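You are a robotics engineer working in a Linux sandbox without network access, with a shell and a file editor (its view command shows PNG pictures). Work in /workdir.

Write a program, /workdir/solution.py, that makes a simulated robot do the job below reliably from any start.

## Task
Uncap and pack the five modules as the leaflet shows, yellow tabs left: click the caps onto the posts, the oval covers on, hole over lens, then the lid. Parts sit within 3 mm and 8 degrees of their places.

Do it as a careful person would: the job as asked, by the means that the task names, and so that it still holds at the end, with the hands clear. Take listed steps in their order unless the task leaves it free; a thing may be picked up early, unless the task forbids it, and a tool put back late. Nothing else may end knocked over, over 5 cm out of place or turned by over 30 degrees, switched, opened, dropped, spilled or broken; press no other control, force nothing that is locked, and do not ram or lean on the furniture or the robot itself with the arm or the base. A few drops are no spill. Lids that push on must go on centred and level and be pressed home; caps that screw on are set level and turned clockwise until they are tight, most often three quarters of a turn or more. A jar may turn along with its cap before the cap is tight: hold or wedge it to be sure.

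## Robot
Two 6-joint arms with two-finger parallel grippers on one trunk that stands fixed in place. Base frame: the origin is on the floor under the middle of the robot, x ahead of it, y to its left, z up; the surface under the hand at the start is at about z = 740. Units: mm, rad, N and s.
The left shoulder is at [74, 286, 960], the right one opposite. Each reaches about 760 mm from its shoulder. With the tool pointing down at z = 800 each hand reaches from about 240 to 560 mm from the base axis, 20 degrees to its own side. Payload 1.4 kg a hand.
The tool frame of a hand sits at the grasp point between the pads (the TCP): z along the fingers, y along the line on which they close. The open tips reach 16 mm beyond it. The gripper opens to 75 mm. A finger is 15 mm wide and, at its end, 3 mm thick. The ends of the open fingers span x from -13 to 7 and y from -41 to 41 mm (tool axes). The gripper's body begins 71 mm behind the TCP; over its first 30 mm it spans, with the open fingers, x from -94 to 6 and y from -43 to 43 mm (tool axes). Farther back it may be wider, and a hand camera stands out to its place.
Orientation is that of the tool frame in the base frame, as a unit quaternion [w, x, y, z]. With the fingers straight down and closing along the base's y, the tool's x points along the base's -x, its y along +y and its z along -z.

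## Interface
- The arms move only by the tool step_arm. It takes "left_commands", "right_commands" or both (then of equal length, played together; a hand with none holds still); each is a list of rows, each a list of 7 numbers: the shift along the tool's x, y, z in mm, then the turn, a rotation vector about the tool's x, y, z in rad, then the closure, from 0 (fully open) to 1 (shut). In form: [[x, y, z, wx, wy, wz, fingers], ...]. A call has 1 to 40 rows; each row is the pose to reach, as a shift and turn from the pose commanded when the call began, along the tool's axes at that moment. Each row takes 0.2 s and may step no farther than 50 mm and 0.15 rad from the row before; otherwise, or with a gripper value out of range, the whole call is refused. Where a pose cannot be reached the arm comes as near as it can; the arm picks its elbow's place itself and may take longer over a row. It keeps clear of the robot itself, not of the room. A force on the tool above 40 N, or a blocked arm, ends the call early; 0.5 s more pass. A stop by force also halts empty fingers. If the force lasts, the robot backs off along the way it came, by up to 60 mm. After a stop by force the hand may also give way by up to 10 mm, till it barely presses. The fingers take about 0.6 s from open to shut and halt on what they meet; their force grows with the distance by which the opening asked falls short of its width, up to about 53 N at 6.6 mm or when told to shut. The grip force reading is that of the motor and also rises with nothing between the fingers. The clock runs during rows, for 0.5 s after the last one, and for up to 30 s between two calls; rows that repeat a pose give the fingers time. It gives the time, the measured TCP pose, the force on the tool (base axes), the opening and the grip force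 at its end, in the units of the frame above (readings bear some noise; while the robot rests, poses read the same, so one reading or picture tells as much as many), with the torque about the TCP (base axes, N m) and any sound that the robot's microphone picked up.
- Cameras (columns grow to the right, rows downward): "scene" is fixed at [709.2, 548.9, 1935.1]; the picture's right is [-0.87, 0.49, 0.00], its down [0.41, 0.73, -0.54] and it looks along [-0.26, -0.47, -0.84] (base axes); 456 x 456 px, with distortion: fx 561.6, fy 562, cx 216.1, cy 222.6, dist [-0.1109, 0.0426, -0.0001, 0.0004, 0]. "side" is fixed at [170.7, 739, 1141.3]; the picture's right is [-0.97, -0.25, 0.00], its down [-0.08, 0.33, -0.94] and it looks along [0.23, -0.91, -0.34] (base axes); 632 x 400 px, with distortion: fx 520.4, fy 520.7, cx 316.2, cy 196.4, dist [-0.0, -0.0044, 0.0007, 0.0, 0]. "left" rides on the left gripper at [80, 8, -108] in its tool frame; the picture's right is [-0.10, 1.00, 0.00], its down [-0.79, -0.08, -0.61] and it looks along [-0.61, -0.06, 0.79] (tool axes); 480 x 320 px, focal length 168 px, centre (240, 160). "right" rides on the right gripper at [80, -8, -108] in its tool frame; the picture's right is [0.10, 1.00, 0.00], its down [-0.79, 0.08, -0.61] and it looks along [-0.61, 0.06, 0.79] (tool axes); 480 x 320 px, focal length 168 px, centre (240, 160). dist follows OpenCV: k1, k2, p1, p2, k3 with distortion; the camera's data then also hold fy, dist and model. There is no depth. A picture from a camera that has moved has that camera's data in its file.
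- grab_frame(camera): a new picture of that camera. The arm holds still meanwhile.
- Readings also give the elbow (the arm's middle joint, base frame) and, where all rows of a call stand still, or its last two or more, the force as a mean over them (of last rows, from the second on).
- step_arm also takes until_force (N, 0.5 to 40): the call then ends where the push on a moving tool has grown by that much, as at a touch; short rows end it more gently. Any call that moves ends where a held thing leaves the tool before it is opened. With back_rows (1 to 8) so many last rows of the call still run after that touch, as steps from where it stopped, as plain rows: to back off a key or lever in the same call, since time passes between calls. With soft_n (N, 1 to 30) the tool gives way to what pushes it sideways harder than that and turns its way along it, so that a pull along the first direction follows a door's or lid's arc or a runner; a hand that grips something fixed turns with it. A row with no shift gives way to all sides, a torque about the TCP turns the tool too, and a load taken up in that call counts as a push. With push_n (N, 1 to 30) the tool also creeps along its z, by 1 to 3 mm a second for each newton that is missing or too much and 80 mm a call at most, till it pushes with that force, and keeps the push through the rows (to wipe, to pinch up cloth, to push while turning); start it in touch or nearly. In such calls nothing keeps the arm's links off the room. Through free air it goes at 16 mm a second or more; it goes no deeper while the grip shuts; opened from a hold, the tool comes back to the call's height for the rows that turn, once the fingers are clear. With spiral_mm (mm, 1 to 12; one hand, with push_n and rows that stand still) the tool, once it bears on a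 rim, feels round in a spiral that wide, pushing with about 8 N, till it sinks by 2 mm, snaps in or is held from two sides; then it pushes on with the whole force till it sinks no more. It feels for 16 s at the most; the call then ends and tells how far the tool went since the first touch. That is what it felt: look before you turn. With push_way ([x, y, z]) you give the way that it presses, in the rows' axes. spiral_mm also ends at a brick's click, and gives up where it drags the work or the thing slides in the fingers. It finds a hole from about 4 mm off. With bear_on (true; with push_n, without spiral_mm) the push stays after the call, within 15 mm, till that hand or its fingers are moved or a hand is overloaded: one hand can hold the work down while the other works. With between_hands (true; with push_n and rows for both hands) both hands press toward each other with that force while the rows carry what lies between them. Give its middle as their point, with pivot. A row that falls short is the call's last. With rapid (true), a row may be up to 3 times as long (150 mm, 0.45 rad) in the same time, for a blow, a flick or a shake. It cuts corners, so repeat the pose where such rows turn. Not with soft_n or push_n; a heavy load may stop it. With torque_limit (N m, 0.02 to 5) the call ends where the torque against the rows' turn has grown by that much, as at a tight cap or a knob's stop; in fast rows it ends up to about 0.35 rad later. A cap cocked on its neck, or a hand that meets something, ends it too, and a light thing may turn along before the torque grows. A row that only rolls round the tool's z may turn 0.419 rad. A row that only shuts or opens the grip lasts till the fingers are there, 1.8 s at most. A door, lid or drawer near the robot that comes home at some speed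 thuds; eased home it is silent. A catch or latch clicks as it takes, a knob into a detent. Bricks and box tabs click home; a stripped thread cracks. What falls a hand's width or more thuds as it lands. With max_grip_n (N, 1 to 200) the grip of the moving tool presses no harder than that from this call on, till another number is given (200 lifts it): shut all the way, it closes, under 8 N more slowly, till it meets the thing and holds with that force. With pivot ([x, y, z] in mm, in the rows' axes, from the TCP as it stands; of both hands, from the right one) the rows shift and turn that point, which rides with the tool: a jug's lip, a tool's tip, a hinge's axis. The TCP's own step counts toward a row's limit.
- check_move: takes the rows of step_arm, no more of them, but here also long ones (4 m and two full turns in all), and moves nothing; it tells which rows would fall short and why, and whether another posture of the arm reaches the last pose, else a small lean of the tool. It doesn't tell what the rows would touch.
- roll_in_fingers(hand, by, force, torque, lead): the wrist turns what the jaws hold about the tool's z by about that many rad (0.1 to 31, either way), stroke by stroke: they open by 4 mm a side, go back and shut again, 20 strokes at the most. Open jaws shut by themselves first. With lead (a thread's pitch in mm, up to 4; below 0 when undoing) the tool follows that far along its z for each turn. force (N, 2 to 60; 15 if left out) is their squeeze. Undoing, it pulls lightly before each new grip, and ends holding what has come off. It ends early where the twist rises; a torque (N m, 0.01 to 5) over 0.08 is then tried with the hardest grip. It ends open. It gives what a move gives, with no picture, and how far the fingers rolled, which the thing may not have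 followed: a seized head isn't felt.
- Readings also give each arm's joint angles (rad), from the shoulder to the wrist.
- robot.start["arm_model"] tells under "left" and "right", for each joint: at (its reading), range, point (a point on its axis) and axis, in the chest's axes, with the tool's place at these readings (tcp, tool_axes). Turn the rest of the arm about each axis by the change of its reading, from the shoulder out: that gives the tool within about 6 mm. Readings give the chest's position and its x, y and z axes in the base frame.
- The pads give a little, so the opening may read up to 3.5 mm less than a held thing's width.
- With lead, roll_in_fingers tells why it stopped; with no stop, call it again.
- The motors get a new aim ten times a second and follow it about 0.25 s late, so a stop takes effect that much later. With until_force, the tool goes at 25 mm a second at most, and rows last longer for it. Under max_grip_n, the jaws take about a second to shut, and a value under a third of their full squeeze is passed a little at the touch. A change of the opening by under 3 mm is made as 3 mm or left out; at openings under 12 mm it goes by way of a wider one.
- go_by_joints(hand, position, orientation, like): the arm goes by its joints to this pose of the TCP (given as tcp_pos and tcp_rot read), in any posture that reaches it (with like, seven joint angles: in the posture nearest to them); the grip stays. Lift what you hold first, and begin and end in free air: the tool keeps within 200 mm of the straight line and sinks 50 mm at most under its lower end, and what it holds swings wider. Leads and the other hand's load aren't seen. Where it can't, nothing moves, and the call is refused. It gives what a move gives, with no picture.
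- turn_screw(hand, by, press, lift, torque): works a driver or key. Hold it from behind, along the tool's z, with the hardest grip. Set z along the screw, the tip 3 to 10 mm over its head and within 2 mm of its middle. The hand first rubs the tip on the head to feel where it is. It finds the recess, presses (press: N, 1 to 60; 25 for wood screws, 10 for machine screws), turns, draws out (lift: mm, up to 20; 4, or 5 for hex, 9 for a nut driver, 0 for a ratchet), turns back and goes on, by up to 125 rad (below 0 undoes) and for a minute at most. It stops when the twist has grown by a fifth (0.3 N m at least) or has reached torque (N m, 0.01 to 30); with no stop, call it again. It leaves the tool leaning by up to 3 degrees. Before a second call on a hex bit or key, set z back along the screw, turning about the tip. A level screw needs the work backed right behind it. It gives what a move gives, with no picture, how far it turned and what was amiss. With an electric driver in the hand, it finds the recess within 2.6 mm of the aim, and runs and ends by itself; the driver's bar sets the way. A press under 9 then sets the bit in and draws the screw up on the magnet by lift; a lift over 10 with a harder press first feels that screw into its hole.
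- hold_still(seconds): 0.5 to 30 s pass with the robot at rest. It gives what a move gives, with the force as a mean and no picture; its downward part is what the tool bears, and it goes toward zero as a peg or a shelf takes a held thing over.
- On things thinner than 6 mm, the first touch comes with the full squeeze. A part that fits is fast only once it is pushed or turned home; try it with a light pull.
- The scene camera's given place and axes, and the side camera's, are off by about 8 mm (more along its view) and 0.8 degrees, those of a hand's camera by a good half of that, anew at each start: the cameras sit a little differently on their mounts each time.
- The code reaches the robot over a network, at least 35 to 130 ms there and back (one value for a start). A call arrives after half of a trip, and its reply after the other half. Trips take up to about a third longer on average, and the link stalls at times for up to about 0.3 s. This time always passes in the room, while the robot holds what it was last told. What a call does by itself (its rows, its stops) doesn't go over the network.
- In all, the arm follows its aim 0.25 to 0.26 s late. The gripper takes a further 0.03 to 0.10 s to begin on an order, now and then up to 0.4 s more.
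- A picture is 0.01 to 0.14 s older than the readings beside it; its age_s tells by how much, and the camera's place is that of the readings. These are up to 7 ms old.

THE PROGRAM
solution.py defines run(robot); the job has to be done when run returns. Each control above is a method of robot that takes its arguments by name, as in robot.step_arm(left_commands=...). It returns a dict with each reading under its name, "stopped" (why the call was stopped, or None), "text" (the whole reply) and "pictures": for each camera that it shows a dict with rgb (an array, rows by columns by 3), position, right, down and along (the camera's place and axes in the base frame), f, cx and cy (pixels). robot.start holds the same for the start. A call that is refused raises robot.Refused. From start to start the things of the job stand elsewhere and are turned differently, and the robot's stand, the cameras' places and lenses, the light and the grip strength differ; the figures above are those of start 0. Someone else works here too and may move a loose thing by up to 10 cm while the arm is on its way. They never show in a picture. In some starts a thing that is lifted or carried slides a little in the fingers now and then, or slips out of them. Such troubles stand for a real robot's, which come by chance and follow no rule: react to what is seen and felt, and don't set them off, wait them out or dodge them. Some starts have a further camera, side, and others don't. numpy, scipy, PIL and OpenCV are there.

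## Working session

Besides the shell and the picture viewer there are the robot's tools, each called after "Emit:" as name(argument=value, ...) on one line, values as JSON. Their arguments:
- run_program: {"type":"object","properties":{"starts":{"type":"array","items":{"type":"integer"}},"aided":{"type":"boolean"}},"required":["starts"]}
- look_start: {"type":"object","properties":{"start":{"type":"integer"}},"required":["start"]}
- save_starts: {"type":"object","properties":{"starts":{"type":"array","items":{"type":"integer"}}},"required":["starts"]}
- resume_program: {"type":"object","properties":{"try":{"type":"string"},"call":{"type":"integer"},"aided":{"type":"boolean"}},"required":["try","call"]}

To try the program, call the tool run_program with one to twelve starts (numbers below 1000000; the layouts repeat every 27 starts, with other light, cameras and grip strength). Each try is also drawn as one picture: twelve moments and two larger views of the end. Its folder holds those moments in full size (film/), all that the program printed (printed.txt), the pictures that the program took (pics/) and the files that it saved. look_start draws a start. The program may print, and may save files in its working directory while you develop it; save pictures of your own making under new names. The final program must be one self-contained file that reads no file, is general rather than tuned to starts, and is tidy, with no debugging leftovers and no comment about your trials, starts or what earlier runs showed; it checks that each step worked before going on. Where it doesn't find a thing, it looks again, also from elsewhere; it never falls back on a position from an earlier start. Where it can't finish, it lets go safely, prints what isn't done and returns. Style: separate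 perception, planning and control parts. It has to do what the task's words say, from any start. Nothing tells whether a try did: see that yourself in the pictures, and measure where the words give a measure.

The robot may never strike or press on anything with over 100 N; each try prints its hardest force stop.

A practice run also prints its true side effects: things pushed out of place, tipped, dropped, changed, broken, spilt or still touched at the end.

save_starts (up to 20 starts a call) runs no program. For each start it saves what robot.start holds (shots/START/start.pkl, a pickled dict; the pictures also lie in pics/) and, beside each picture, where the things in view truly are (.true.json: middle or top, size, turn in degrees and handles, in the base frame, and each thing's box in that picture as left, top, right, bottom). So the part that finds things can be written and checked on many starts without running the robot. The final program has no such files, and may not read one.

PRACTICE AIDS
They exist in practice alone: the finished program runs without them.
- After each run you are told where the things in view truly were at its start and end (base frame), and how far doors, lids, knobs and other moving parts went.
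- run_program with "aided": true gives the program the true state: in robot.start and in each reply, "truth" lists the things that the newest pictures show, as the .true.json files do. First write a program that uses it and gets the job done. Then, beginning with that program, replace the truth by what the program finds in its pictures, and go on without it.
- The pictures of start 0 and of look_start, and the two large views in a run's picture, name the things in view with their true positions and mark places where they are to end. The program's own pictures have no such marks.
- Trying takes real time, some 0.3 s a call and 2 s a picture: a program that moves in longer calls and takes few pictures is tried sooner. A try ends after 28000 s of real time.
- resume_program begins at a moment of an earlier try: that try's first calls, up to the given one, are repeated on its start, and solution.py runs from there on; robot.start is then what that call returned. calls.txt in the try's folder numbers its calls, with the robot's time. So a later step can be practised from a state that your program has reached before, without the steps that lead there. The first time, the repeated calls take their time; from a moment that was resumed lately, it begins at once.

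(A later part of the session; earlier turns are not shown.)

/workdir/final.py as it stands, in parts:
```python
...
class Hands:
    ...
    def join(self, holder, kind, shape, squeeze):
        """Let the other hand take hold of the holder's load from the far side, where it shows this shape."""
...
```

Emit:
run_program(starts=[2118,2119,2120,2121,2122,2123,2124,2125,2126,2127,2128,2129], aided=false)

```text
start 2118: the program ran to its end; ended at 1889 s after 1125 calls; force stops 0; side effects: none; picture: runs/071_start2118/film.png
truly, at the start (base frame, mm): blister strip middle [307.0, -263.0, 746.0], turned 77.0 degrees; sample module middle [432.0, 474.0, 758.0], turned -41.0 degrees; sample module middle [454.0, 372.0, 758.0], turned -136.0 degrees; sample module middle [385.0, 408.0, 758.0], turned 34.0 degrees; sample module middle [314.0, 443.0, 758.0], turned -96.0 degrees; sample module middle [337.0, 338.0, 758.0], turned 84.0 degrees; round transport cap middle [432.0, 474.0, 765.0], turned -41.0 degrees; oval face cover middle [479.0, -121.0, 753.0], turned -133.0 degrees; round transport cap middle [454.0, 372.0, 765.0], turned -136.0 degrees; oval face cover middle [453.0, -255.0, 753.0], turned 12.0 degrees; round transport cap middle [385.0, 408.0, 765.0], turned 34.0 degrees; oval face cover middle [514.0, -223.0, 753.0], turned -89.0 degrees; round transport cap middle [314.0, 443.0, 765.0], turned -96.0 degrees; oval face cover middle [414.0, -371.0, 745.0], turned 79.0 degrees; round transport cap middle [337.0, 338.0, 765.0], turned 84.0 degrees; oval face cover middle [505.0, -385.0, 745.0], turned 165.0 degrees
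truly, at the end (base frame, mm): blister strip middle [395.0, 79.0, 756.0], turned 90.0 degrees; sample module middle [396.0, 11.0, 761.0], turned -85.0 degrees; sample module middle [395.0, 113.0, 761.0], turned -88.0 degrees; sample module middle [395.0, 46.0, 761.0], turned -92.0 degrees; sample module middle [395.0, 146.0, 761.0], turned -90.0 degrees; sample module middle [394.0, 79.0, 761.0], turned -89.0 degrees; round transport cap middle [470.0, -10.0, 767.0], turned 31.0 degrees; oval face cover middle [396.0, 11.0, 768.0], turned -87.0 degrees; round transport cap middle [470.0, 125.0, 767.0], turned -75.0 degrees; oval face cover middle [395.0, 113.0, 768.0], turned -90.0 degrees; round transport cap middle [470.0, 35.0, 767.0], turned -104.0 degrees; oval face cover middle [395.0, 79.0, 768.0], turned -90.0 degrees; round transport cap middle [470.0, 170.0, 767.0], turned -166.0 degrees; oval face cover middle [395.0, 146.0, 768.0], turned -88.0 degrees; round transport cap middle [470.0, 80.0, 767.0], turned -31.0 degrees; oval face cover middle [395.0, 46.0, 768.0], turned -91.0 degrees
All five modules are packed.

start 2119: the program ran to its end; ended at 1944 s after 1138 calls; force stops 0; side effects: none; picture: runs/071_start2119/film.png
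truly, at the start (base frame, mm): blister strip middle [403.0, -258.0, 746.0], turned -91.0 degrees; sample module middle [522.0, 357.0, 758.0], turned -81.0 degrees; sample module middle [473.0, 264.0, 758.0], turned -176.0 degrees; sample module middle [443.0, 336.0, 758.0], turned -6.0 degrees; sample module middle [412.0, 409.0, 758.0], turned -136.0 degrees; sample module middle [362.0, 315.0, 758.0], turned 44.0 degrees; round transport cap middle [522.0, 357.0, 765.0], turned -81.0 degrees; oval face cover middle [615.0, -92.0, 745.0], turned -72.0 degrees; round transport cap middle [473.0, 264.0, 765.0], turned -176.0 degrees; oval face cover middle [474.0, -254.0, 753.0], turned 131.0 degrees; round transport cap middle [443.0, 336.0, 765.0], turned -6.0 degrees; oval face cover middle [639.0, -142.0, 745.0], turned 67.0 degrees; round transport cap middle [412.0, 409.0, 765.0], turned -136.0 degrees; oval face cover middle [483.0, -316.0, 753.0], turned -112.0 degrees; round transport cap middle [362.0, 315.0, 765.0], turned 44.0 degrees; oval face cover middle [698.0, -151.0, 745.0], turned 3.0 degrees
truly, at the end (base frame, mm): blister strip middle [445.0, 31.0, 756.0], turned -90.0 degrees; sample module middle [444.0, 99.0, 761.0], turned -89.0 degrees; sample module middle [444.0, -3.0, 761.0], turned -90.0 degrees; sample module middle [445.0, -37.0, 761.0], turned -89.0 degrees; sample module middle [444.0, 64.0, 761.0], turned -88.0 degrees; sample module middle [444.0, 32.0, 761.0], turned -89.0 degrees; round transport cap middle [520.0, 120.0, 767.0], turned -75.0 degrees; oval face cover middle [444.0, -3.0, 768.0], turned -88.0 degrees; round transport cap middle [520.0, -15.0, 767.0], turned 30.0 degrees; oval face cover middle [444.0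, 99.0, 768.0], turned -90.0 degrees; round transport cap middle [520.0, 75.0, 767.0], turned 73.0 degrees; oval face cover middle [444.0, 64.0, 768.0], turned -89.0 degrees; round transport cap middle [520.0, 30.0, 767.0], turned -62.0 degrees; oval face cover middle [445.0, -37.0, 768.0], turned -90.0 degrees; round transport cap middle [520.0, -60.0, 767.0], turned -61.0 degrees; oval face cover middle [444.0, 32.0, 768.0], turned -90.0 degrees
All five modules are packed.

start 2120: the program ran to its end; ended at 2094 s after 1275 calls; force stops 0; side effects: none; picture: runs/071_start2120/film.png
truly, at the start (base frame, mm): blister strip middle [300.0, -312.0, 746.0], turned -93.0 degrees; sample module middle [406.0, 343.0, 758.0], turned -43.0 degrees; sample module middle [425.0, 239.0, 758.0], turned -138.0 degrees; sample module middle [357.0, 278.0, 758.0], turned 32.0 degrees; sample module middle [287.0, 316.0, 758.0], turned -98.0 degrees; sample module middle [306.0, 211.0, 758.0], turned 82.0 degrees; round transport cap middle [406.0, 343.0, 765.0], turned -43.0 degrees; oval face cover middle [591.0, -197.0, 745.0], turned 134.0 degrees; round transport cap middle [425.0, 239.0, 765.0], turned -138.0 degrees; oval face cover middle [403.0, -241.0, 753.0], turned -69.0 degrees; round transport cap middle [357.0, 278.0, 765.0], turned 32.0 degrees; oval face cover middle [464.0, -271.0, 753.0], turned 78.0 degrees; round transport cap middle [287.0, 316.0, 765.0], turned -98.0 degrees; oval face cover middle [332.0, -374.0, 745.0], turned -90.0 degrees; round transport cap middle [306.0, 211.0, 765.0], turned 82.0 degrees; oval face cover middle [571.0, -402.0, 745.0], turned 178.0 degrees
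truly, at the end (base frame, mm): blister strip middle [346.0, -20.0, 756.0], turned -90.0 degrees; sample module middle [345.0, -20.0, 761.0], turned -89.0 degrees; sample module middle [345.0, -87.0, 761.0], turned -94.0 degrees; sample module middle [344.0, 47.0, 761.0], turned -89.0 degrees; sample module middle [345.0, 14.0, 761.0], turned -88.0 degrees; sample module middle [345.0, -54.0, 761.0], turned -91.0 degrees; round transport cap middle [420.0, -65.0, 767.0], turned 7.0 degrees; oval face cover middle [345.0, -20.0, 768.0], turned -90.0 degrees; round transport cap middle [420.0, 70.0, 767.0], turned 149.0 degrees; oval face cover middle [345.0, -87.0, 768.0], turned -92.0 degrees; round transport cap middle [420.0, -20.0, 767.0], turned 91.0 degrees; oval face cover middle [345.0, -54.0, 768.0], turned -90.0 degrees; round transport cap middle [420.0, -110.0, 767.0], turned 54.0 degrees; oval face cover middle [345.0, 47.0, 768.0], turned -89.0 degrees; round transport cap middle [420.0, 25.0, 767.0], turned 131.0 degrees; oval face cover middle [345.0, 14.0, 768.0], turned -88.0 degrees
All five modules are packed.

start 2121: the program ran to its end; ended at 1876 s after 1121 calls; force stops 0; side effects: none; picture: runs/071_start2121/film.png
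truly, at the start (base frame, mm): blister strip middle [354.0, -256.0, 746.0], turned -92.0 degrees; sample module middle [420.0, 362.0, 758.0], turned -35.0 degrees; sample module middle [452.0, 262.0, 758.0], turned -130.0 degrees; sample module middle [380.0, 291.0, 758.0], turned 40.0 degrees; sample module middle [305.0, 319.0, 758.0], turned -90.0 degrees; sample module middle [339.0, 218.0, 758.0], turned 90.0 degrees; round transport cap middle [420.0, 362.0, 765.0], turned -35.0 degrees; oval face cover middle [518.0, -232.0, 753.0], turned -148.0 degrees; round transport cap middle [452.0, 262.0, 765.0], turned -130.0 degrees; oval face cover middle [446.0, -227.0, 753.0], turned -132.0 degrees; round transport cap middle [380.0, 291.0, 765.0], turned 40.0 degrees; oval face cover middle [503.0, -292.0, 753.0], turned -166.0 degrees; round transport cap middle [305.0, 319.0, 765.0], turned -90.0 degrees; oval face cover middle [433.0, -393.0, 753.0], turned 67.0 degrees; round transport cap middle [339.0, 218.0, 765.0], turned 90.0 degrees; oval face cover middle [442.0, -336.0, 753.0], turned 161.0 degrees
truly, at the end (base frame, mm): blister strip middle [396.0, 30.0, 756.0], turned -90.0 degrees; sample module middle [394.0, 29.0, 761.0], turned -91.0 degrees; sample module middle [395.0, -5.0, 761.0], turned -90.0 degrees; sample module middle [394.0, -39.0, 761.0], turned -92.0 degrees; sample module middle [395.0, 63.0, 761.0], turned -88.0 degrees; sample module middle [395.0, 98.0, 761.0], turned -86.0 degrees; round transport cap middle [470.0, -15.0, 767.0], turned -167.0 degrees; oval face cover middle [394.0, -39.0, 768.0], turned -92.0 degrees; round transport cap middle [470.0, 30.0, 767.0], turned 90.0 degrees; oval face cover middle [395.0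, 63.0, 768.0], turned -89.0 degrees; round transport cap middle [470.0, 120.0, 767.0], turned 75.0 degrees; oval face cover middle [395.0, -5.0, 768.0], turned -89.0 degrees; round transport cap middle [470.0, -60.0, 767.0], turned 164.0 degrees; oval face cover middle [395.0, 98.0, 768.0], turned -88.0 degrees; round transport cap middle [470.0, 75.0, 767.0], turned -16.0 degrees; oval face cover middle [394.0, 29.0, 768.0], turned -90.0 degrees
All five modules are packed.

start 2122: the program ran to its end; ended at 2462 s after 1485 calls; force stops 0; side effects: none; picture: runs/071_start2122/film.png
truly, at the start (base frame, mm): blister strip middle [353.0, -276.0, 746.0], turned -91.0 degrees; sample module middle [410.0, 358.0, 758.0], turned -59.0 degrees; sample module middle [398.0, 254.0, 758.0], turned -154.0 degrees; sample module middle [344.0, 310.0, 758.0], turned 16.0 degrees; sample module middle [288.0, 366.0, 758.0], turned -114.0 degrees; sample module middle [276.0, 260.0, 758.0], turned 66.0 degrees; round transport cap middle [410.0, 358.0, 765.0], turned -59.0 degrees; oval face cover middle [535.0, -159.0, 745.0], turned 38.0 degrees; round transport cap middle [398.0, 254.0, 765.0], turned -154.0 degrees; oval face cover middle [450.0, -230.0, 753.0], turned 156.0 degrees; round transport cap middle [344.0, 310.0, 765.0], turned 16.0 degrees; oval face cover middle [494.0, -269.0, 753.0], turned -72.0 degrees; round transport cap middle [288.0, 366.0, 765.0], turned -114.0 degrees; oval face cover middle [518.0, -386.0, 753.0], turned 16.0 degrees; round transport cap middle [276.0, 260.0, 765.0], turned 66.0 degrees; oval face cover middle [598.0, -400.0, 745.0], turned -32.0 degrees
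truly, at the end (base frame, mm): blister strip middle [396.0, -20.0, 756.0], turned -90.0 degrees; sample module middle [394.0, -54.0, 761.0], turned -91.0 degrees; sample module middle [395.0, 48.0, 761.0], turned -87.0 degrees; sample module middle [395.0, -88.0, 761.0], turned -90.0 degrees; sample module middle [395.0, 13.0, 761.0], turned -93.0 degrees; sample module middle [395.0, -21.0, 761.0], turned -93.0 degrees; round transport cap middle [470.0, -110.0, 767.0], turned -14.0 degrees; oval face cover middle [394.0, -54.0, 768.0], turned -92.0 degrees; round transport cap middle [470.0, -20.0, 767.0], turned -98.0 degrees; oval face cover middle [395.0, -21.0, 768.0], turned -90.0 degrees; round transport cap middle [470.0, 25.0, 767.0], turned -121.0 degrees; oval face cover middle [395.0, -88.0, 768.0], turned -89.0 degrees; round transport cap middle [470.0, 70.0, 767.0], turned 120.0 degrees; oval face cover middle [395.0, 13.0, 768.0], turned -91.0 degrees; round transport cap middle [470.0, -65.0, 767.0], turned 58.0 degrees; oval face cover middle [395.0, 48.0, 768.0], turned -89.0 degrees
All five modules are packed.

start 2123: the program ran to its end; ended at 1933 s after 1115 calls; force stops 0; side effects: none; picture: runs/071_start2123/film.png
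truly, at the start (base frame, mm): blister strip middle [298.0, -242.0, 746.0], turned 85.0 degrees; sample module middle [426.0, 366.0, 758.0], turned -73.0 degrees; sample module middle [390.0, 267.0, 758.0], turned -168.0 degrees; sample module middle [350.0, 334.0, 758.0], turned 2.0 degrees; sample module middle [309.0, 401.0, 758.0], turned -128.0 degrees; sample module middle [273.0, 301.0, 758.0], turned 52.0 degrees; round transport cap middle [426.0, 366.0, 765.0], turned -73.0 degrees; oval face cover middle [429.0, -174.0, 745.0], turned 94.0 degrees; round transport cap middle [390.0, 267.0, 765.0], turned -168.0 degrees; oval face cover middle [440.0, -268.0, 753.0], turned -81.0 degrees; round transport cap middle [350.0, 334.0, 765.0], turned 2.0 degrees; oval face cover middle [593.0, -218.0, 745.0], turned -170.0 degrees; round transport cap middle [309.0, 401.0, 765.0], turned -128.0 degrees; oval face cover middle [520.0, -216.0, 745.0], turned -16.0 degrees; round transport cap middle [273.0, 301.0, 765.0], turned 52.0 degrees; oval face cover middle [430.0, -404.0, 753.0], turned 96.0 degrees
truly, at the end (base frame, mm): blister strip middle [346.0, 30.0, 756.0], turned 90.0 degrees; sample module middle [345.0, -39.0, 761.0], turned -87.0 degrees; sample module middle [344.0, 97.0, 761.0], turned -92.0 degrees; sample module middle [345.0, 30.0, 761.0], turned -88.0 degrees; sample module middle [344.0, 64.0, 761.0], turned -89.0 degrees; sample module middle [346.0, -3.0, 761.0], turned -88.0 degrees; round transport cap middle [420.0, -60.0, 767.0], turned 136.0 degrees; oval face cover middle [346.0, -3.0, 768.0], turned -90.0 degrees; round transport cap middle [420.0, 120.0, 767.0], turned 112.0 degrees; oval face cover middle [345.0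, -39.0, 768.0], turned -89.0 degrees; round transport cap middle [420.0, 30.0, 767.0], turned 30.0 degrees; oval face cover middle [344.0, 64.0, 768.0], turned -91.0 degrees; round transport cap middle [420.0, 75.0, 767.0], turned 152.0 degrees; oval face cover middle [345.0, 30.0, 768.0], turned -90.0 degrees; round transport cap middle [420.0, -15.0, 767.0], turned -118.0 degrees; oval face cover middle [344.0, 97.0, 768.0], turned -91.0 degrees
All five modules are packed.

start 2124: the program ran to its end; ended at 2069 s after 1237 calls; force stops 0; side effects: none; picture: runs/071_start2124/film.png
truly, at the start (base frame, mm): blister strip middle [354.0, -297.0, 746.0], turned -83.0 degrees; sample module middle [530.0, 254.0, 758.0], turned -84.0 degrees; sample module middle [476.0, 164.0, 758.0], turned -179.0 degrees; sample module middle [450.0, 238.0, 758.0], turned -9.0 degrees; sample module middle [423.0, 313.0, 758.0], turned -139.0 degrees; sample module middle [368.0, 221.0, 758.0], turned 41.0 degrees; round transport cap middle [530.0, 254.0, 765.0], turned -84.0 degrees; oval face cover middle [566.0, -296.0, 745.0], turned 77.0 degrees; round transport cap middle [476.0, 164.0, 765.0], turned -179.0 degrees; oval face cover middle [460.0, -324.0, 753.0], turned -105.0 degrees; round transport cap middle [450.0, 238.0, 765.0], turned -9.0 degrees; oval face cover middle [608.0, -436.0, 745.0], turned 42.0 degrees; round transport cap middle [423.0, 313.0, 765.0], turned -139.0 degrees; oval face cover middle [597.0, -490.0, 745.0], turned -90.0 degrees; round transport cap middle [368.0, 221.0, 765.0], turned 41.0 degrees; oval face cover middle [504.0, -496.0, 745.0], turned 23.0 degrees
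truly, at the end (base frame, mm): blister strip middle [394.0, -71.0, 756.0], turned -90.0 degrees; sample module middle [393.0, -72.0, 761.0], turned -88.0 degrees; sample module middle [393.0, -140.0, 761.0], turned -93.0 degrees; sample module middle [393.0, -38.0, 761.0], turned -91.0 degrees; sample module middle [394.0, -5.0, 761.0], turned -87.0 degrees; sample module middle [393.0, -106.0, 761.0], turned -90.0 degrees; round transport cap middle [470.0, -115.0, 767.0], turned 7.0 degrees; oval face cover middle [393.0, -38.0, 768.0], turned -90.0 degrees; round transport cap middle [470.0, 20.0, 767.0], turned 46.0 degrees; oval face cover middle [393.0, -72.0, 768.0], turned -90.0 degrees; round transport cap middle [470.0, -70.0, 767.0], turned -112.0 degrees; oval face cover middle [393.0, -140.0, 768.0], turned -93.0 degrees; round transport cap middle [470.0, -25.0, 767.0], turned -58.0 degrees; oval face cover middle [394.0, -5.0, 768.0], turned -89.0 degrees; round transport cap middle [470.0, -160.0, 767.0], turned 88.0 degrees; oval face cover middle [393.0, -106.0, 768.0], turned -90.0 degrees
All five modules are packed.

start 2125: the program ran to its end; ended at 2976 s after 1595 calls; force stops 0; side effects: none; picture: runs/071_start2125/film.png
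truly, at the start (base frame, mm): blister strip middle [344.0, -339.0, 746.0], turned -94.0 degrees; sample module middle [403.0, 298.0, 758.0], turned -59.0 degrees; sample module middle [392.0, 193.0, 758.0], turned -154.0 degrees; sample module middle [338.0, 249.0, 758.0], turned 16.0 degrees; sample module middle [281.0, 305.0, 758.0], turned -114.0 degrees; sample module middle [270.0, 199.0, 758.0], turned 66.0 degrees; round transport cap middle [403.0, 298.0, 765.0], turned -59.0 degrees; oval face cover middle [589.0, -325.0, 745.0], turned 129.0 degrees; round transport cap middle [392.0, 193.0, 765.0], turned -154.0 degrees; oval face cover middle [505.0, -272.0, 753.0], turned 173.0 degrees; round transport cap middle [338.0, 249.0, 765.0], turned 16.0 degrees; oval face cover middle [527.0, -348.0, 753.0], turned -20.0 degrees; round transport cap middle [281.0, 305.0, 765.0], turned -114.0 degrees; oval face cover middle [461.0, -397.0, 753.0], turned -80.0 degrees; round transport cap middle [270.0, 199.0, 765.0], turned 66.0 degrees; oval face cover middle [392.0, -426.0, 745.0], turned 58.0 degrees
truly, at the end (base frame, mm): blister strip middle [394.0, -69.0, 756.0], turned -90.0 degrees; sample module middle [394.0, -2.0, 761.0], turned -90.0 degrees; sample module middle [393.0, -36.0, 761.0], turned -87.0 degrees; sample module middle [393.0, -104.0, 761.0], turned -89.0 degrees; sample module middle [393.0, -69.0, 761.0], turned -86.0 degrees; sample module middle [393.0, -138.0, 761.0], turned -89.0 degrees; round transport cap middle [470.0, -115.0, 767.0], turned -105.0 degrees; oval face cover middle [394.0, -2.0, 768.0], turned -90.0 degrees; round transport cap middle [319.0, -41.0, 746.0], turned 7.0 degrees; oval face cover middle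 [393.0, -104.0, 768.0], turned -88.0 degrees; round transport cap middle [470.0, -160.0, 767.0], turned 12.0 degrees; oval face cover middle [393.0, -69.0, 768.0], turned -87.0 degrees; round transport cap middle [470.0, -25.0, 767.0], turned 61.0 degrees; oval face cover middle [393.0, -138.0, 768.0], turned -88.0 degrees; round transport cap middle [470.0, 20.0, 767.0], turned -101.0 degrees; oval face cover middle [393.0, -36.0, 768.0], turned -87.0 degrees
Not done: 1 caps on the posts, the lid on the blister

start 2126: the program ran to its end; ended at 2081 s after 1152 calls; force stops 0; side effects: none; picture: runs/071_start2126/film.png
truly, at the start (base frame, mm): blister strip middle [349.0, -250.0, 746.0], turned -89.0 degrees; sample module middle [490.0, 384.0, 758.0], turned -67.0 degrees; sample module middle [465.0, 282.0, 758.0], turned -162.0 degrees; sample module middle [419.0, 345.0, 758.0], turned 8.0 degrees; sample module middle [371.0, 408.0, 758.0], turned -122.0 degrees; sample module middle [345.0, 304.0, 758.0], turned 58.0 degrees; round transport cap middle [490.0, 384.0, 765.0], turned -67.0 degrees; oval face cover middle [601.0, -119.0, 745.0], turned 50.0 degrees; round transport cap middle [465.0, 282.0, 765.0], turned -162.0 degrees; oval face cover middle [528.0, -101.0, 745.0], turned 43.0 degrees; round transport cap middle [419.0, 345.0, 765.0], turned 8.0 degrees; oval face cover middle [477.0, -283.0, 753.0], turned -142.0 degrees; round transport cap middle [371.0, 408.0, 765.0], turned -122.0 degrees; oval face cover middle [420.0, -318.0, 753.0], turned 137.0 degrees; round transport cap middle [345.0, 304.0, 765.0], turned 58.0 degrees; oval face cover middle [710.0, -252.0, 745.0], turned -9.0 degrees
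truly, at the end (base frame, mm): blister strip middle [396.0, 30.0, 756.0], turned -90.0 degrees; sample module middle [395.0, 64.0, 761.0], turned -89.0 degrees; sample module middle [395.0, 30.0, 761.0], turned -89.0 degrees; sample module middle [394.0, -38.0, 761.0], turned -92.0 degrees; sample module middle [395.0, 97.0, 761.0], turned -90.0 degrees; sample module middle [394.0, -3.0, 761.0], turned -91.0 degrees; round transport cap middle [470.0, 120.0, 767.0], turned 158.0 degrees; oval face cover middle [395.0, 97.0, 768.0], turned -90.0 degrees; round transport cap middle [470.0, 75.0, 767.0], turned -102.0 degrees; oval face cover middle [395.0, 64.0, 768.0], turned -90.0 degrees; round transport cap middle [470.0, -15.0, 767.0], turned -130.0 degrees; oval face cover middle [395.0, -38.0, 768.0], turned -91.0 degrees; round transport cap middle [470.0, 30.0, 767.0], turned 105.0 degrees; oval face cover middle [395.0, 30.0, 768.0], turned -88.0 degrees; round transport cap middle [470.0, -60.0, 767.0], turned -139.0 degrees; oval face cover middle [395.0, -3.0, 768.0], turned -90.0 degrees
All five modules are packed.

start 2127: the program ran to its end; ended at 2791 s after 1595 calls; force stops 0; side effects: none; picture: runs/071_start2127/film.png
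truly, at the start (base frame, mm): blister strip middle [326.0, -66.0, 746.0], turned 84.0 degrees; sample module middle [404.0, 209.0, 758.0], turned -58.0 degrees; sample module middle [395.0, 104.0, 758.0], turned -153.0 degrees; sample module middle [340.0, 159.0, 758.0], turned 17.0 degrees; sample module middle [282.0, 213.0, 758.0], turned -113.0 degrees; sample module middle [273.0, 107.0, 758.0], turned 67.0 degrees; round transport cap middle [404.0, 209.0, 765.0], turned -58.0 degrees; oval face cover middle [426.0, -348.0, 753.0], turned -113.0 degrees; round transport cap middle [395.0, 104.0, 765.0], turned -153.0 degrees; oval face cover middle [417.0, -418.0, 753.0], turned 125.0 degrees; round transport cap middle [340.0, 159.0, 765.0], turned 17.0 degrees; oval face cover middle [626.0, -331.0, 745.0], turned 1.0 degrees; round transport cap middle [282.0, 213.0, 765.0], turned -113.0 degrees; oval face cover middle [483.0, -545.0, 745.0], turned -135.0 degrees; round transport cap middle [273.0, 107.0, 765.0], turned 67.0 degrees; oval face cover middle [471.0, -484.0, 753.0], turned -175.0 degrees
truly, at the end (base frame, mm): blister strip middle [394.0, -120.0, 756.0], turned 90.0 degrees; sample module middle [393.0, -87.0, 761.0], turned -92.0 degrees; sample module middle [393.0, -52.0, 761.0], turned -90.0 degrees; sample module middle [393.0, -154.0, 761.0], turned -94.0 degrees; sample module middle [393.0, -121.0, 761.0], turned -91.0 degrees; sample module middle [393.0, -188.0, 761.0], turned -90.0 degrees; round transport cap middle [470.0, -75.0, 767.0], turned 180.0 degrees; oval face cover middle [393.0, -154.0, 768.0], turned -90.0 degrees; round transport cap middle [470.0, -165.0, 767.0], turned 30.0 degrees; oval face cover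 middle [393.0, -121.0, 768.0], turned -90.0 degrees; round transport cap middle [470.0, -120.0, 767.0], turned -124.0 degrees; oval face cover middle [393.0, -52.0, 768.0], turned -87.0 degrees; round transport cap middle [470.0, -30.0, 767.0], turned 3.0 degrees; round transport cap middle [532.0, -199.0, 746.0], turned -101.0 degrees; oval face cover middle [393.0, -188.0, 768.0], turned -91.0 degrees; blister lid middle [262.0, -386.0, 750.0], turned -93.0 degrees
Not done: 1 caps on the posts, the lid on the blister

start 2128: the program ran to its end; ended at 2311 s after 1457 calls; force stops 0; side effects: none; picture: runs/071_start2128/film.png
truly, at the start (base frame, mm): blister strip middle [319.0, -33.0, 746.0], turned 85.0 degrees; sample module middle [482.0, 339.0, 758.0], turned -67.0 degrees; sample module middle [457.0, 237.0, 758.0], turned -162.0 degrees; sample module middle [411.0, 300.0, 758.0], turned 8.0 degrees; sample module middle [362.0, 363.0, 758.0], turned -122.0 degrees; sample module middle [337.0, 259.0, 758.0], turned 58.0 degrees; round transport cap middle [482.0, 339.0, 765.0], turned -67.0 degrees; oval face cover middle [564.0, -163.0, 745.0], turned -27.0 degrees; round transport cap middle [457.0, 237.0, 765.0], turned -162.0 degrees; oval face cover middle [478.0, -244.0, 753.0], turned -82.0 degrees; round transport cap middle [411.0, 300.0, 765.0], turned 8.0 degrees; oval face cover middle [547.0, -286.0, 753.0], turned 116.0 degrees; round transport cap middle [362.0, 363.0, 765.0], turned -122.0 degrees; oval face cover middle [482.0, -317.0, 753.0], turned -27.0 degrees; round transport cap middle [337.0, 259.0, 765.0], turned 58.0 degrees; oval face cover middle [502.0, -400.0, 753.0], turned -149.0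 degrees
truly, at the end (base frame, mm): blister strip middle [446.0, -20.0, 756.0], turned 90.0 degrees; sample module middle [445.0, 12.0, 761.0], turned -90.0 degrees; sample module middle [445.0, -21.0, 761.0], turned -86.0 degrees; sample module middle [445.0, -55.0, 761.0], turned -90.0 degrees; sample module middle [445.0, 46.0, 761.0], turned -89.0 degrees; sample module middle [444.0, -88.0, 761.0], turned -88.0 degrees; round transport cap middle [520.0, -65.0, 767.0], turned -164.0 degrees; oval face cover middle [445.0, 12.0, 768.0], turned -90.0 degrees; round transport cap middle [520.0, -110.0, 767.0], turned -89.0 degrees; oval face cover middle [444.0, -88.0, 768.0], turned -89.0 degrees; round transport cap middle [520.0, -20.0, 767.0], turned -88.0 degrees; oval face cover middle [445.0, -21.0, 768.0], turned -87.0 degrees; round transport cap middle [520.0, 25.0, 767.0], turned -46.0 degrees; oval face cover middle [445.0, 46.0, 768.0], turned -90.0 degrees; round transport cap middle [520.0, 70.0, 767.0], turned 143.0 degrees; oval face cover middle [445.0, -55.0, 768.0], turned -89.0 degrees
All five modules are packed.

start 2129: the program ran to its end; ended at 1945 s after 1172 calls; force stops 0; side effects: none; picture: runs/071_start2129/film.png
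truly, at the start (base frame, mm): blister strip middle [352.0, -263.0, 746.0], turned 80.0 degrees; sample module middle [449.0, 385.0, 758.0], turned -32.0 degrees; sample module middle [487.0, 287.0, 758.0], turned -127.0 degrees; sample module middle [413.0, 312.0, 758.0], turned 43.0 degrees; sample module middle [337.0, 336.0, 758.0], turned -87.0 degrees; sample module middle [376.0, 236.0, 758.0], turned 93.0 degrees; round transport cap middle [449.0, 385.0, 765.0], turned -32.0 degrees; oval face cover middle [528.0, -212.0, 753.0], turned -172.0 degrees; round transport cap middle [487.0, 287.0, 765.0], turned -127.0 degrees; oval face cover middle [460.0, -224.0, 753.0], turned -105.0 degrees; round transport cap middle [413.0, 312.0, 765.0], turned 43.0 degrees; oval face cover middle [635.0, -237.0, 745.0], turned 152.0 degrees; round transport cap middle [337.0, 336.0, 765.0], turned -87.0 degrees; oval face cover middle [364.0, -401.0, 745.0], turned 151.0 degrees; round transport cap middle [376.0, 236.0, 765.0], turned 93.0 degrees; oval face cover middle [661.0, -358.0, 745.0], turned 124.0 degrees
truly, at the end (base frame, mm): blister strip middle [396.0, 30.0, 756.0], turned 90.0 degrees; sample module middle [396.0, 96.0, 761.0], turned -91.0 degrees; sample module middle [396.0, -38.0, 761.0], turned -88.0 degrees; sample module middle [395.0, -4.0, 761.0], turned -87.0 degrees; sample module middle [395.0, 29.0, 761.0], turned -86.0 degrees; sample module middle [395.0, 63.0, 761.0], turned -90.0 degrees; round transport cap middle [470.0, -60.0, 767.0], turned -11.0 degrees; oval face cover middle [395.0, 29.0, 768.0], turned -88.0 degrees; round transport cap middle [470.0, 120.0, 767.0], turned 120.0 degrees; oval face cover middle [395.0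, -4.0, 768.0], turned -90.0 degrees; round transport cap middle [470.0, 75.0, 767.0], turned 106.0 degrees; oval face cover middle [396.0, 96.0, 768.0], turned -90.0 degrees; round transport cap middle [470.0, 30.0, 767.0], turned 135.0 degrees; oval face cover middle [396.0, -38.0, 768.0], turned -90.0 degrees; round transport cap middle [470.0, -15.0, 767.0], turned -60.0 degrees; oval face cover middle [395.0, 63.0, 768.0], turned -88.0 degrees
All five modules are packed.
```

```bash
cd /workdir; ls runs/071_start2125 runs/071_start2125/film; ls runs/071_start2125/pics | wc -l; ls runs/071_start2125/pics | head -8; head -12 runs/071_start2125/calls.txt; cat runs/071_start2125/pics/$(ls runs/071_start2125/pics | grep json | sed -n 30p)
```

```text
runs/071_start2125:
calls.txt
film
film.png
pics
printed.txt
solution.py

runs/071_start2125/film:
00_0s.png
01_71s.png
02_171s.png
03_275s.png
04_425s.png
05_654s.png
06_1000s.png
07_1259s.png
08_1553s.png
09_1929s.png
10_2496s.png
11_2976s.png
950
000_left.json
000_left.png
000_right.json
000_right.png
000_scene.json
000_scene.png
000_side.json
000_side.png
1 4.6 s step_arm
2 8.1 s step_arm
3 8.1 s grab_frame
4 11.9 s step_arm
5 12.0 s grab_frame
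6 17.3 s step_arm
7 17.4 s grab_frame
8 21.5 s step_arm
9 21.5 s grab_frame
10 26.2 s step_arm
11 26.2 s grab_frame
12 30.7 s step_arm
{"position": [443.4, -362.8, 978.3], "right": [0.1758, 0.9829, -0.0545], "down": [0.6583, -0.0762, 0.7489], "along": [0.7319, -0.1676, -0.6605], "f": 168.0, "cx": 240.0, "cy": 160.0, "age_s": 0.066}
```

View /workdir/runs/071_start2125/film.png

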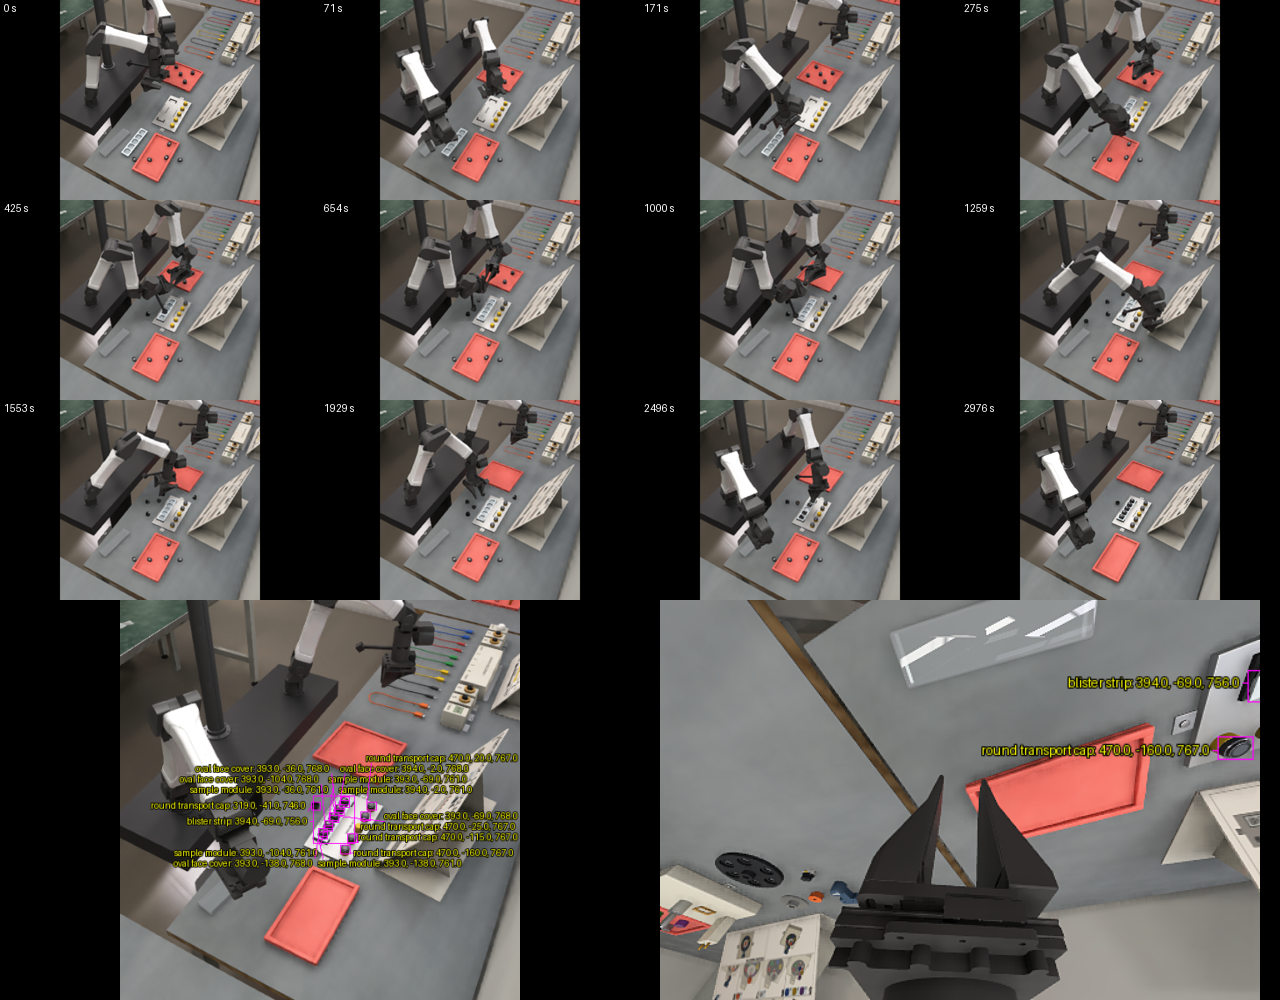

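```bash
cd /workdir; cat > y16.py <<'E'
import sys,json,glob,numpy as np
d='runs/071_start'+sys.argv[1]
calls=[l.split() for l in open(d+'/calls.txt')]
grabs=[c for c in calls if c[3]=='grab_frame']
fs=sorted(glob.glob(d+'/pics/*.json'),key=lambda p:int(p.split('/')[-1].split('_')[0]))
fs=[f for f in fs if not f.split('/')[-1].startswith('000')]
print(len(grabs),len(fs),fs[:3],fs[-1])
E
python y16.py 2125; python y16.py 2127; awk '{print $4}' runs/071_start2125/calls.txt | sort | uniq -c; sed -n '600,606p' runs/071_start2125/calls.txt; ls runs/071_start2125/pics | sed -n '400,406p'
```

```text
471 471 ['runs/071_start2125/pics/004_right.json', 'runs/071_start2125/pics/006_right.json', 'runs/071_start2125/pics/009_right.json'] runs/071_start2125/pics/1662_right.json
454 454 ['runs/071_start2127/pics/004_right.json', 'runs/071_start2127/pics/006_right.json', 'runs/071_start2127/pics/009_right.json'] runs/071_start2127/pics/1662_right.json
      2 go_by_joints
    471 grab_frame
   1122 step_arm
600 1212.1 s step_arm
601 1212.1 s grab_frame
602 1215.8 s step_arm
603 1215.9 s grab_frame
604 1220.2 s step_arm
605 1220.3 s grab_frame
606 1224.6 s step_arm
1492_right.png
1498_right.json
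1498_right.png
1500_right.json
1500_right.png
1502_right.json
1502_right.png
```

View /workdir/runs/071_start2127/film.png

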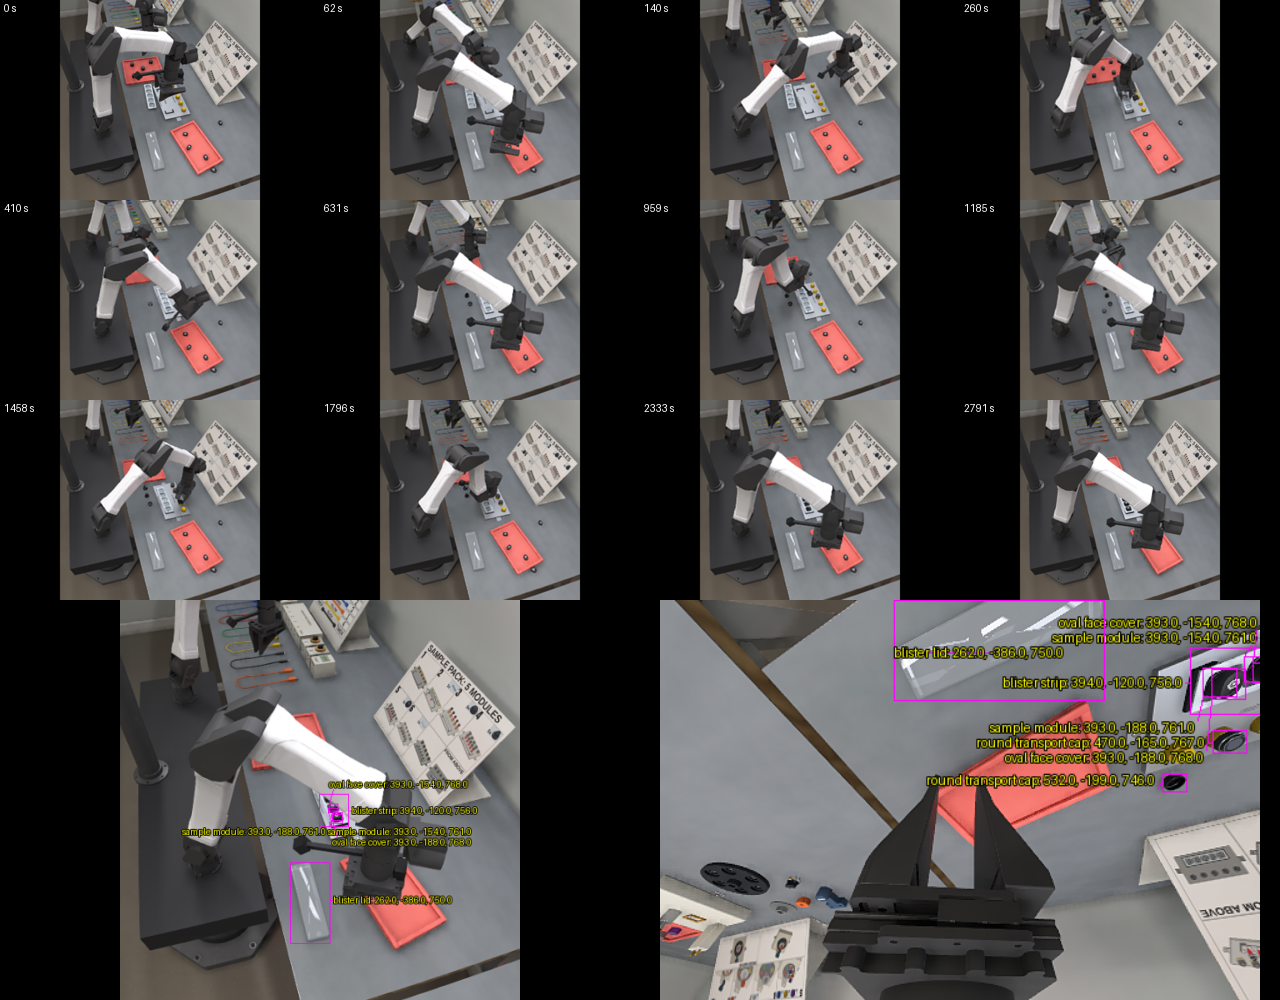

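```bash
cd /workdir; cat > y16.py <<'E'
import sys,json,glob,numpy as np,cv2
def load(s):
    d='runs/071_start'+s
    calls=[l.split() for l in open(d+'/calls.txt')]
    grabs=[c for c in calls if c[3]=='grab_frame']
    fs=sorted(glob.glob(d+'/pics/*.json'),key=lambda p:int(p.split('/')[-1].split('_')[0]))
    fs=[f for f in fs if not f.split('/')[-1].startswith('000')]
    out=[]
    for c,f in zip(grabs,fs):
        j=json.load(open(f)); side=f.split('_')[-1][:-5]; sg=1 if side=='left' else -1
        R=np.array([j['right'],j['down'],j['along']]).T
        M=np.array([[-.1*sg,1,0],[-.79,-.08*sg,-.61],[-.61,-.06*sg,.79]]).T
        T=R@np.linalg.inv(M); tcp=np.array(j['position'])-T@[80,8*sg,-108]
        out.append((int(c[0]),float(c[1]),side,tcp,f[:-4]+'png',T))
    return out
if __name__=='__main__':
    a,b=float(sys.argv[2]),float(sys.argv[3])
    print(' | '.join('%d %s %d,%d,%d'%(n,s[0],*p) for n,t,s,p,f,T in load(sys.argv[1]) if a<=t<=b))
E
python y16.py 2125 950 2080; echo; python y16.py 2127 1150 1800
```

```text
487 r 472,-116,776 | 492 l 393,225,833 | 494 l 391,191,801 | 496 l 392,190,789 | 506 l 391,193,798 | 509 l 335,27,878 | 512 r 353,-49,849 | 514 r 351,-22,853 | 519 r 349,-24,850 | 530 l 325,73,886 | 533 l 358,-23,815 | 535 l 312,-22,780 | 540 l 313,-22,798 | 548 l 326,46,880 | 558 l 300,61,827 | 560 l 274,96,791 | 565 l 272,96,808 | 570 r 282,-37,822 | 572 r 317,-29,788 | 574 r 316,-28,776 | 580 r 317,-30,785 | 585 r 295,-51,819 | 587 r 312,-52,829 | 590 r 307,-29,828 | 592 r 322,-23,837 | 595 l 267,200,866 | 597 l 272,436,866 | 599 l 444,427,867 | 601 l 440,198,871 | 603 l 558,375,868 | 605 l 390,45,872 | 609 r 221,-6,866 | 611 r 219,-199,860 | 613 r 222,-395,860 | 615 r 376,-411,863 | 617 r 373,-205,863 | 619 r 522,-359,859 | 621 r 519,-112,863 |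 624 r 581,-175,842 | 626 r 592,-400,848 | 628 r 474,-514,864 | 631 r 260,-249,811 | 633 r 265,-242,813 | 635 r 230,-253,779 | 637 r 233,-250,770 | 642 r 231,-251,779 | 646 r 469,-76,807 | 648 r 471,-75,795 | 650 r 470,-75,792 | 658 r 471,-75,784 | 661 r 281,-2,820 | 663 r 320,-32,786 | 668 r 319,-33,799 | 670 r 334,-1,827 | 675 l 312,8,821 | 677 l 314,-60,823 | 679 l 317,-26,821 | 681 l 359,-25,817 | 684 r 281,-52,822 | 686 r 300,-55,828 | 689 r 294,-33,829 | 691 r 309,-26,837 | 694 l 319,5,820 | 698 r 281,-33,821 | 700 r 320,-27,786 | 702 r 318,-28,772 | 704 r 283,-27,821 | 706 r 319,-26,787 | 708 r 319,-28,773 | 713 r 316,-30,781 | 716 r 471,-73,800 | 718 r 474,-71,791 | 722 r 474,-70,791 | 729 r 473,-72,789 | 734 r 475,-72,791 | 739 r 283,-3,822 | 741 r 319,-33,783 | 746 r 319,-34,799 | 748 r 342,-1,830 | 753 l 315,8,819 | 755 l 315,-60,822 | 757 l 318,-26,821 | 759 l 361,-28,816 | 762 r 284,-50,825 | 764 r 302,-55,829 | 767 r 296,-32,830 | 769 r 309,-28,838 | 772 l 297,119,898 | 774 l 308,345,895 | 776 l 460,339,896 | 778 l 456,121,896 | 780 l 572,296,890 | 782 l 399,-15,899 | 785 r 255,-95,897 | 787 r 250,-295,893 | 789 r 242,-462,893 | 791 r 398,-482,890 | 793 r 408,-289,892 | 795 r 536,-430,881 | 797 r 534,-195,881 | 799 r 602,-251,865 | 801 r 604,-472,865 | 803 r 486,-575,885 | 806 l 336,207,869 | 808 l 338,441,868 | 810 l 501,431,871 | 812 l 496,205,870 | 814 l 604,379,864 | 816 l 447,56,869 | 820 r 281,0,867 | 822 r 269,-203,864 | 824 r 274,-378,864 | 826 r 430,-402,863 | 828 r 438,-199,864 | 830 r 578,-353,860 | 832 r 560,-117,852 | 834 r 641,-391,840 | 836 r 524,-500,857 | 839 r 283,-52,822 | 841 r 301,-56,830 | 844 r 298,-31,830 | 846 r 309,-27,838 | 849 l 317,10,817 | 854 r 286,-38,822 | 856 r 321,-29,789 | 858 r 320,-31,776 | 862 r 320,-28,786 | 864 r 468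,-77,806 | 866 r 466,-73,791 | 871 r 471,-73,794 | 875 r 281,-23,824 | 877 r 320,-51,785 | 882 r 318,-54,800 | 885 r 286,-29,823 | 887 r 321,-46,790 | 889 r 318,-47,775 | 893 r 319,-45,786 | 895 r 468,-75,805 | 897 r 471,-74,796 | 899 r 469,-70,796 | 901 r 467,-71,791 | 909 r 468,-72,789 | 911 r 467,-73,796 | 913 r 471,-72,795 | 915 r 469,-74,789 | 923 r 469,-71,789 | 925 r 467,-73,795 | 927 r 468,-72,793 | 933 r 471,-73,794 | 936 r 472,-73,795 | 938 r 470,-75,789 | 946 r 469,-72,784 | 949 r 286,-55,824 | 951 r 317,-91,785 | 956 r 317,-90,799 | 958 r 336,-58,826 | 964 l 310,-50,820 | 966 l 312,-118,824 | 968 l 311,-82,817 | 970 l 359,-85,822 | 974 r 277,-105,819 | 976 r 295,-112,829 | 979 r 293,-86,829 | 981 r 307,-83,837 | 985 l 310,-50,819 | 987 l 309,-49,820 | 989 l 312,-84,785 | 991 l 313,-87,772 | 995 l 312,-85,783 | 998 l 376,4,872 | 1001 r 395,-60,852 | 1007 l 274,-50,814 | 1009 l 313,-20,780 | 1014 l 309,-20,798 | 1016 l 319,-56,822

607 l 380,46,874 | 616 l 294,85,839 | 618 l 278,129,804 | 623 l 276,130,821 | 627 r 300,-135,814 | 629 r 267,-151,780 | 631 r 269,-150,771 | 635 r 268,-152,778 | 639 r 470,-62,809 | 641 r 470,-61,795 | 648 r 474,-60,797 | 654 r 472,-61,795 | 656 r 471,-62,788 | 660 r 472,-63,782 | 666 l 394,142,838 | 668 l 398,108,804 | 670 l 397,108,790 | 681 l 398,107,803 | 684 l 343,29,868 | 687 r 349,-38,859 | 689 r 344,-11,863 | 694 r 346,-10,866 | 702 l 335,78,879 | 705 l 312,-123,817 | 707 l 276,-151,782 | 712 l 278,-149,799 | 722 l 338,51,872 | 731 l 398,60,837 | 733 l 398,108,803 | 738 l 395,107,819 | 743 r 300,-135,815 | 745 r 267,-152,783 | 747 r 269,-152,771 | 751 r 269,-150,778 | 754 r 469,-162,801 | 756 r 474,-159,791 | 758 r 471,-161,782 | 766 r 472,-159,778 | 770 r 470,-161,801 | 777 r 291,-79,815 | 779 r 317,-115,785 | 781 r 315,-114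,774 | 787 r 314,-114,783 | 790 r 473,-206,804 | 792 r 477,-204,795 | 795 r 476,-201,795 | 797 r 473,-202,790 | 805 r 474,-203,783 | 808 r 529,-224,817 | 810 r 531,-262,781 | 815 r 529,-258,794 | 818 r 490,-257,814 | 820 r 523,-259,786 | 822 r 523,-256,775 | 833 r 523,-255,782 | 836 r 541,-302,815 | 838 r 529,-250,779 | 843 r 528,-254,797 | 845 r 492,-246,815 | 847 r 527,-249,784 | 849 r 529,-247,774 | 853 r 528,-247,779 | 856 r 473,-201,805 | 858 r 477,-203,791 | 860 r 474,-205,792 | 862 r 474,-205,789 | 870 r 474,-204,783 | 873 r 514,-290,817 | 875 r 532,-254,779 | 880 r 529,-257,793 | 883 r 499,-254,818 | 885 r 533,-255,787 | 887 r 535,-255,776 | 891 r 536,-255,786 | 894 r 467,-207,804 | 896 r 469,-207,790 | 898 r 468,-207,786 | 906 r 469,-207,774 | 909 r 515,-227,817 | 911 r 531,-194,780 | 916 r 530,-193,794 | 918 r 490,-194,819 | 920 r 524,-192,782 | 922 r 528,-193,770 | 926 r 525,-189,782 | 929 r 377,4,868 | 932 l 397,60,859 | 937 r 327,-158,815 | 939 r 309,-113,783 | 944 r 310,-116,799 | 946 r 339,-94,820 | 948 r 314,-115,781 | 950 r 313,-116,769 | 954 r 309,-116,777 | 957 r 380,5,869
```

```bash
cd /workdir; cat > y17.py <<'E'
import sys; from y16 import *
L={n:(f,s) for n,t,s,p,f,T in load(sys.argv[1])}
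ims=[]
for n in map(int,sys.argv[2:]):
    im=cv2.imread(L[n][0])[90:200,185:305]; im=cv2.resize((255*(im/255)**.6).astype(np.uint8),None,fx=2,fy=2,interpolation=cv2.INTER_CUBIC)
    cv2.putText(im,str(n),(2,14),0,.55,(0,255,255),2); ims.append(im)
while len(ims)%6: ims.append(ims[0]*0)
cv2.imwrite('v/%s.png'%sys.argv[1],np.vstack([np.hstack(ims[k:k+6]) for k in range(0,len(ims),6)]))
E
python y17.py 2125 631 637 642 646 650 658 661 663 668 670 684 691 698 708 713 716 722 734 739 746 748 762 858 862 866 871 882 893 901 909 923 933 946 951 956 958;  python y17.py 2127 777 781 787 790 792 795 797 805 808 810 815 822 833 836 838 843 849 853 858 862 870 875 880 887 891 894 898 906 909 911 916 918 920 922 926 929
```

```text
(no output)
```

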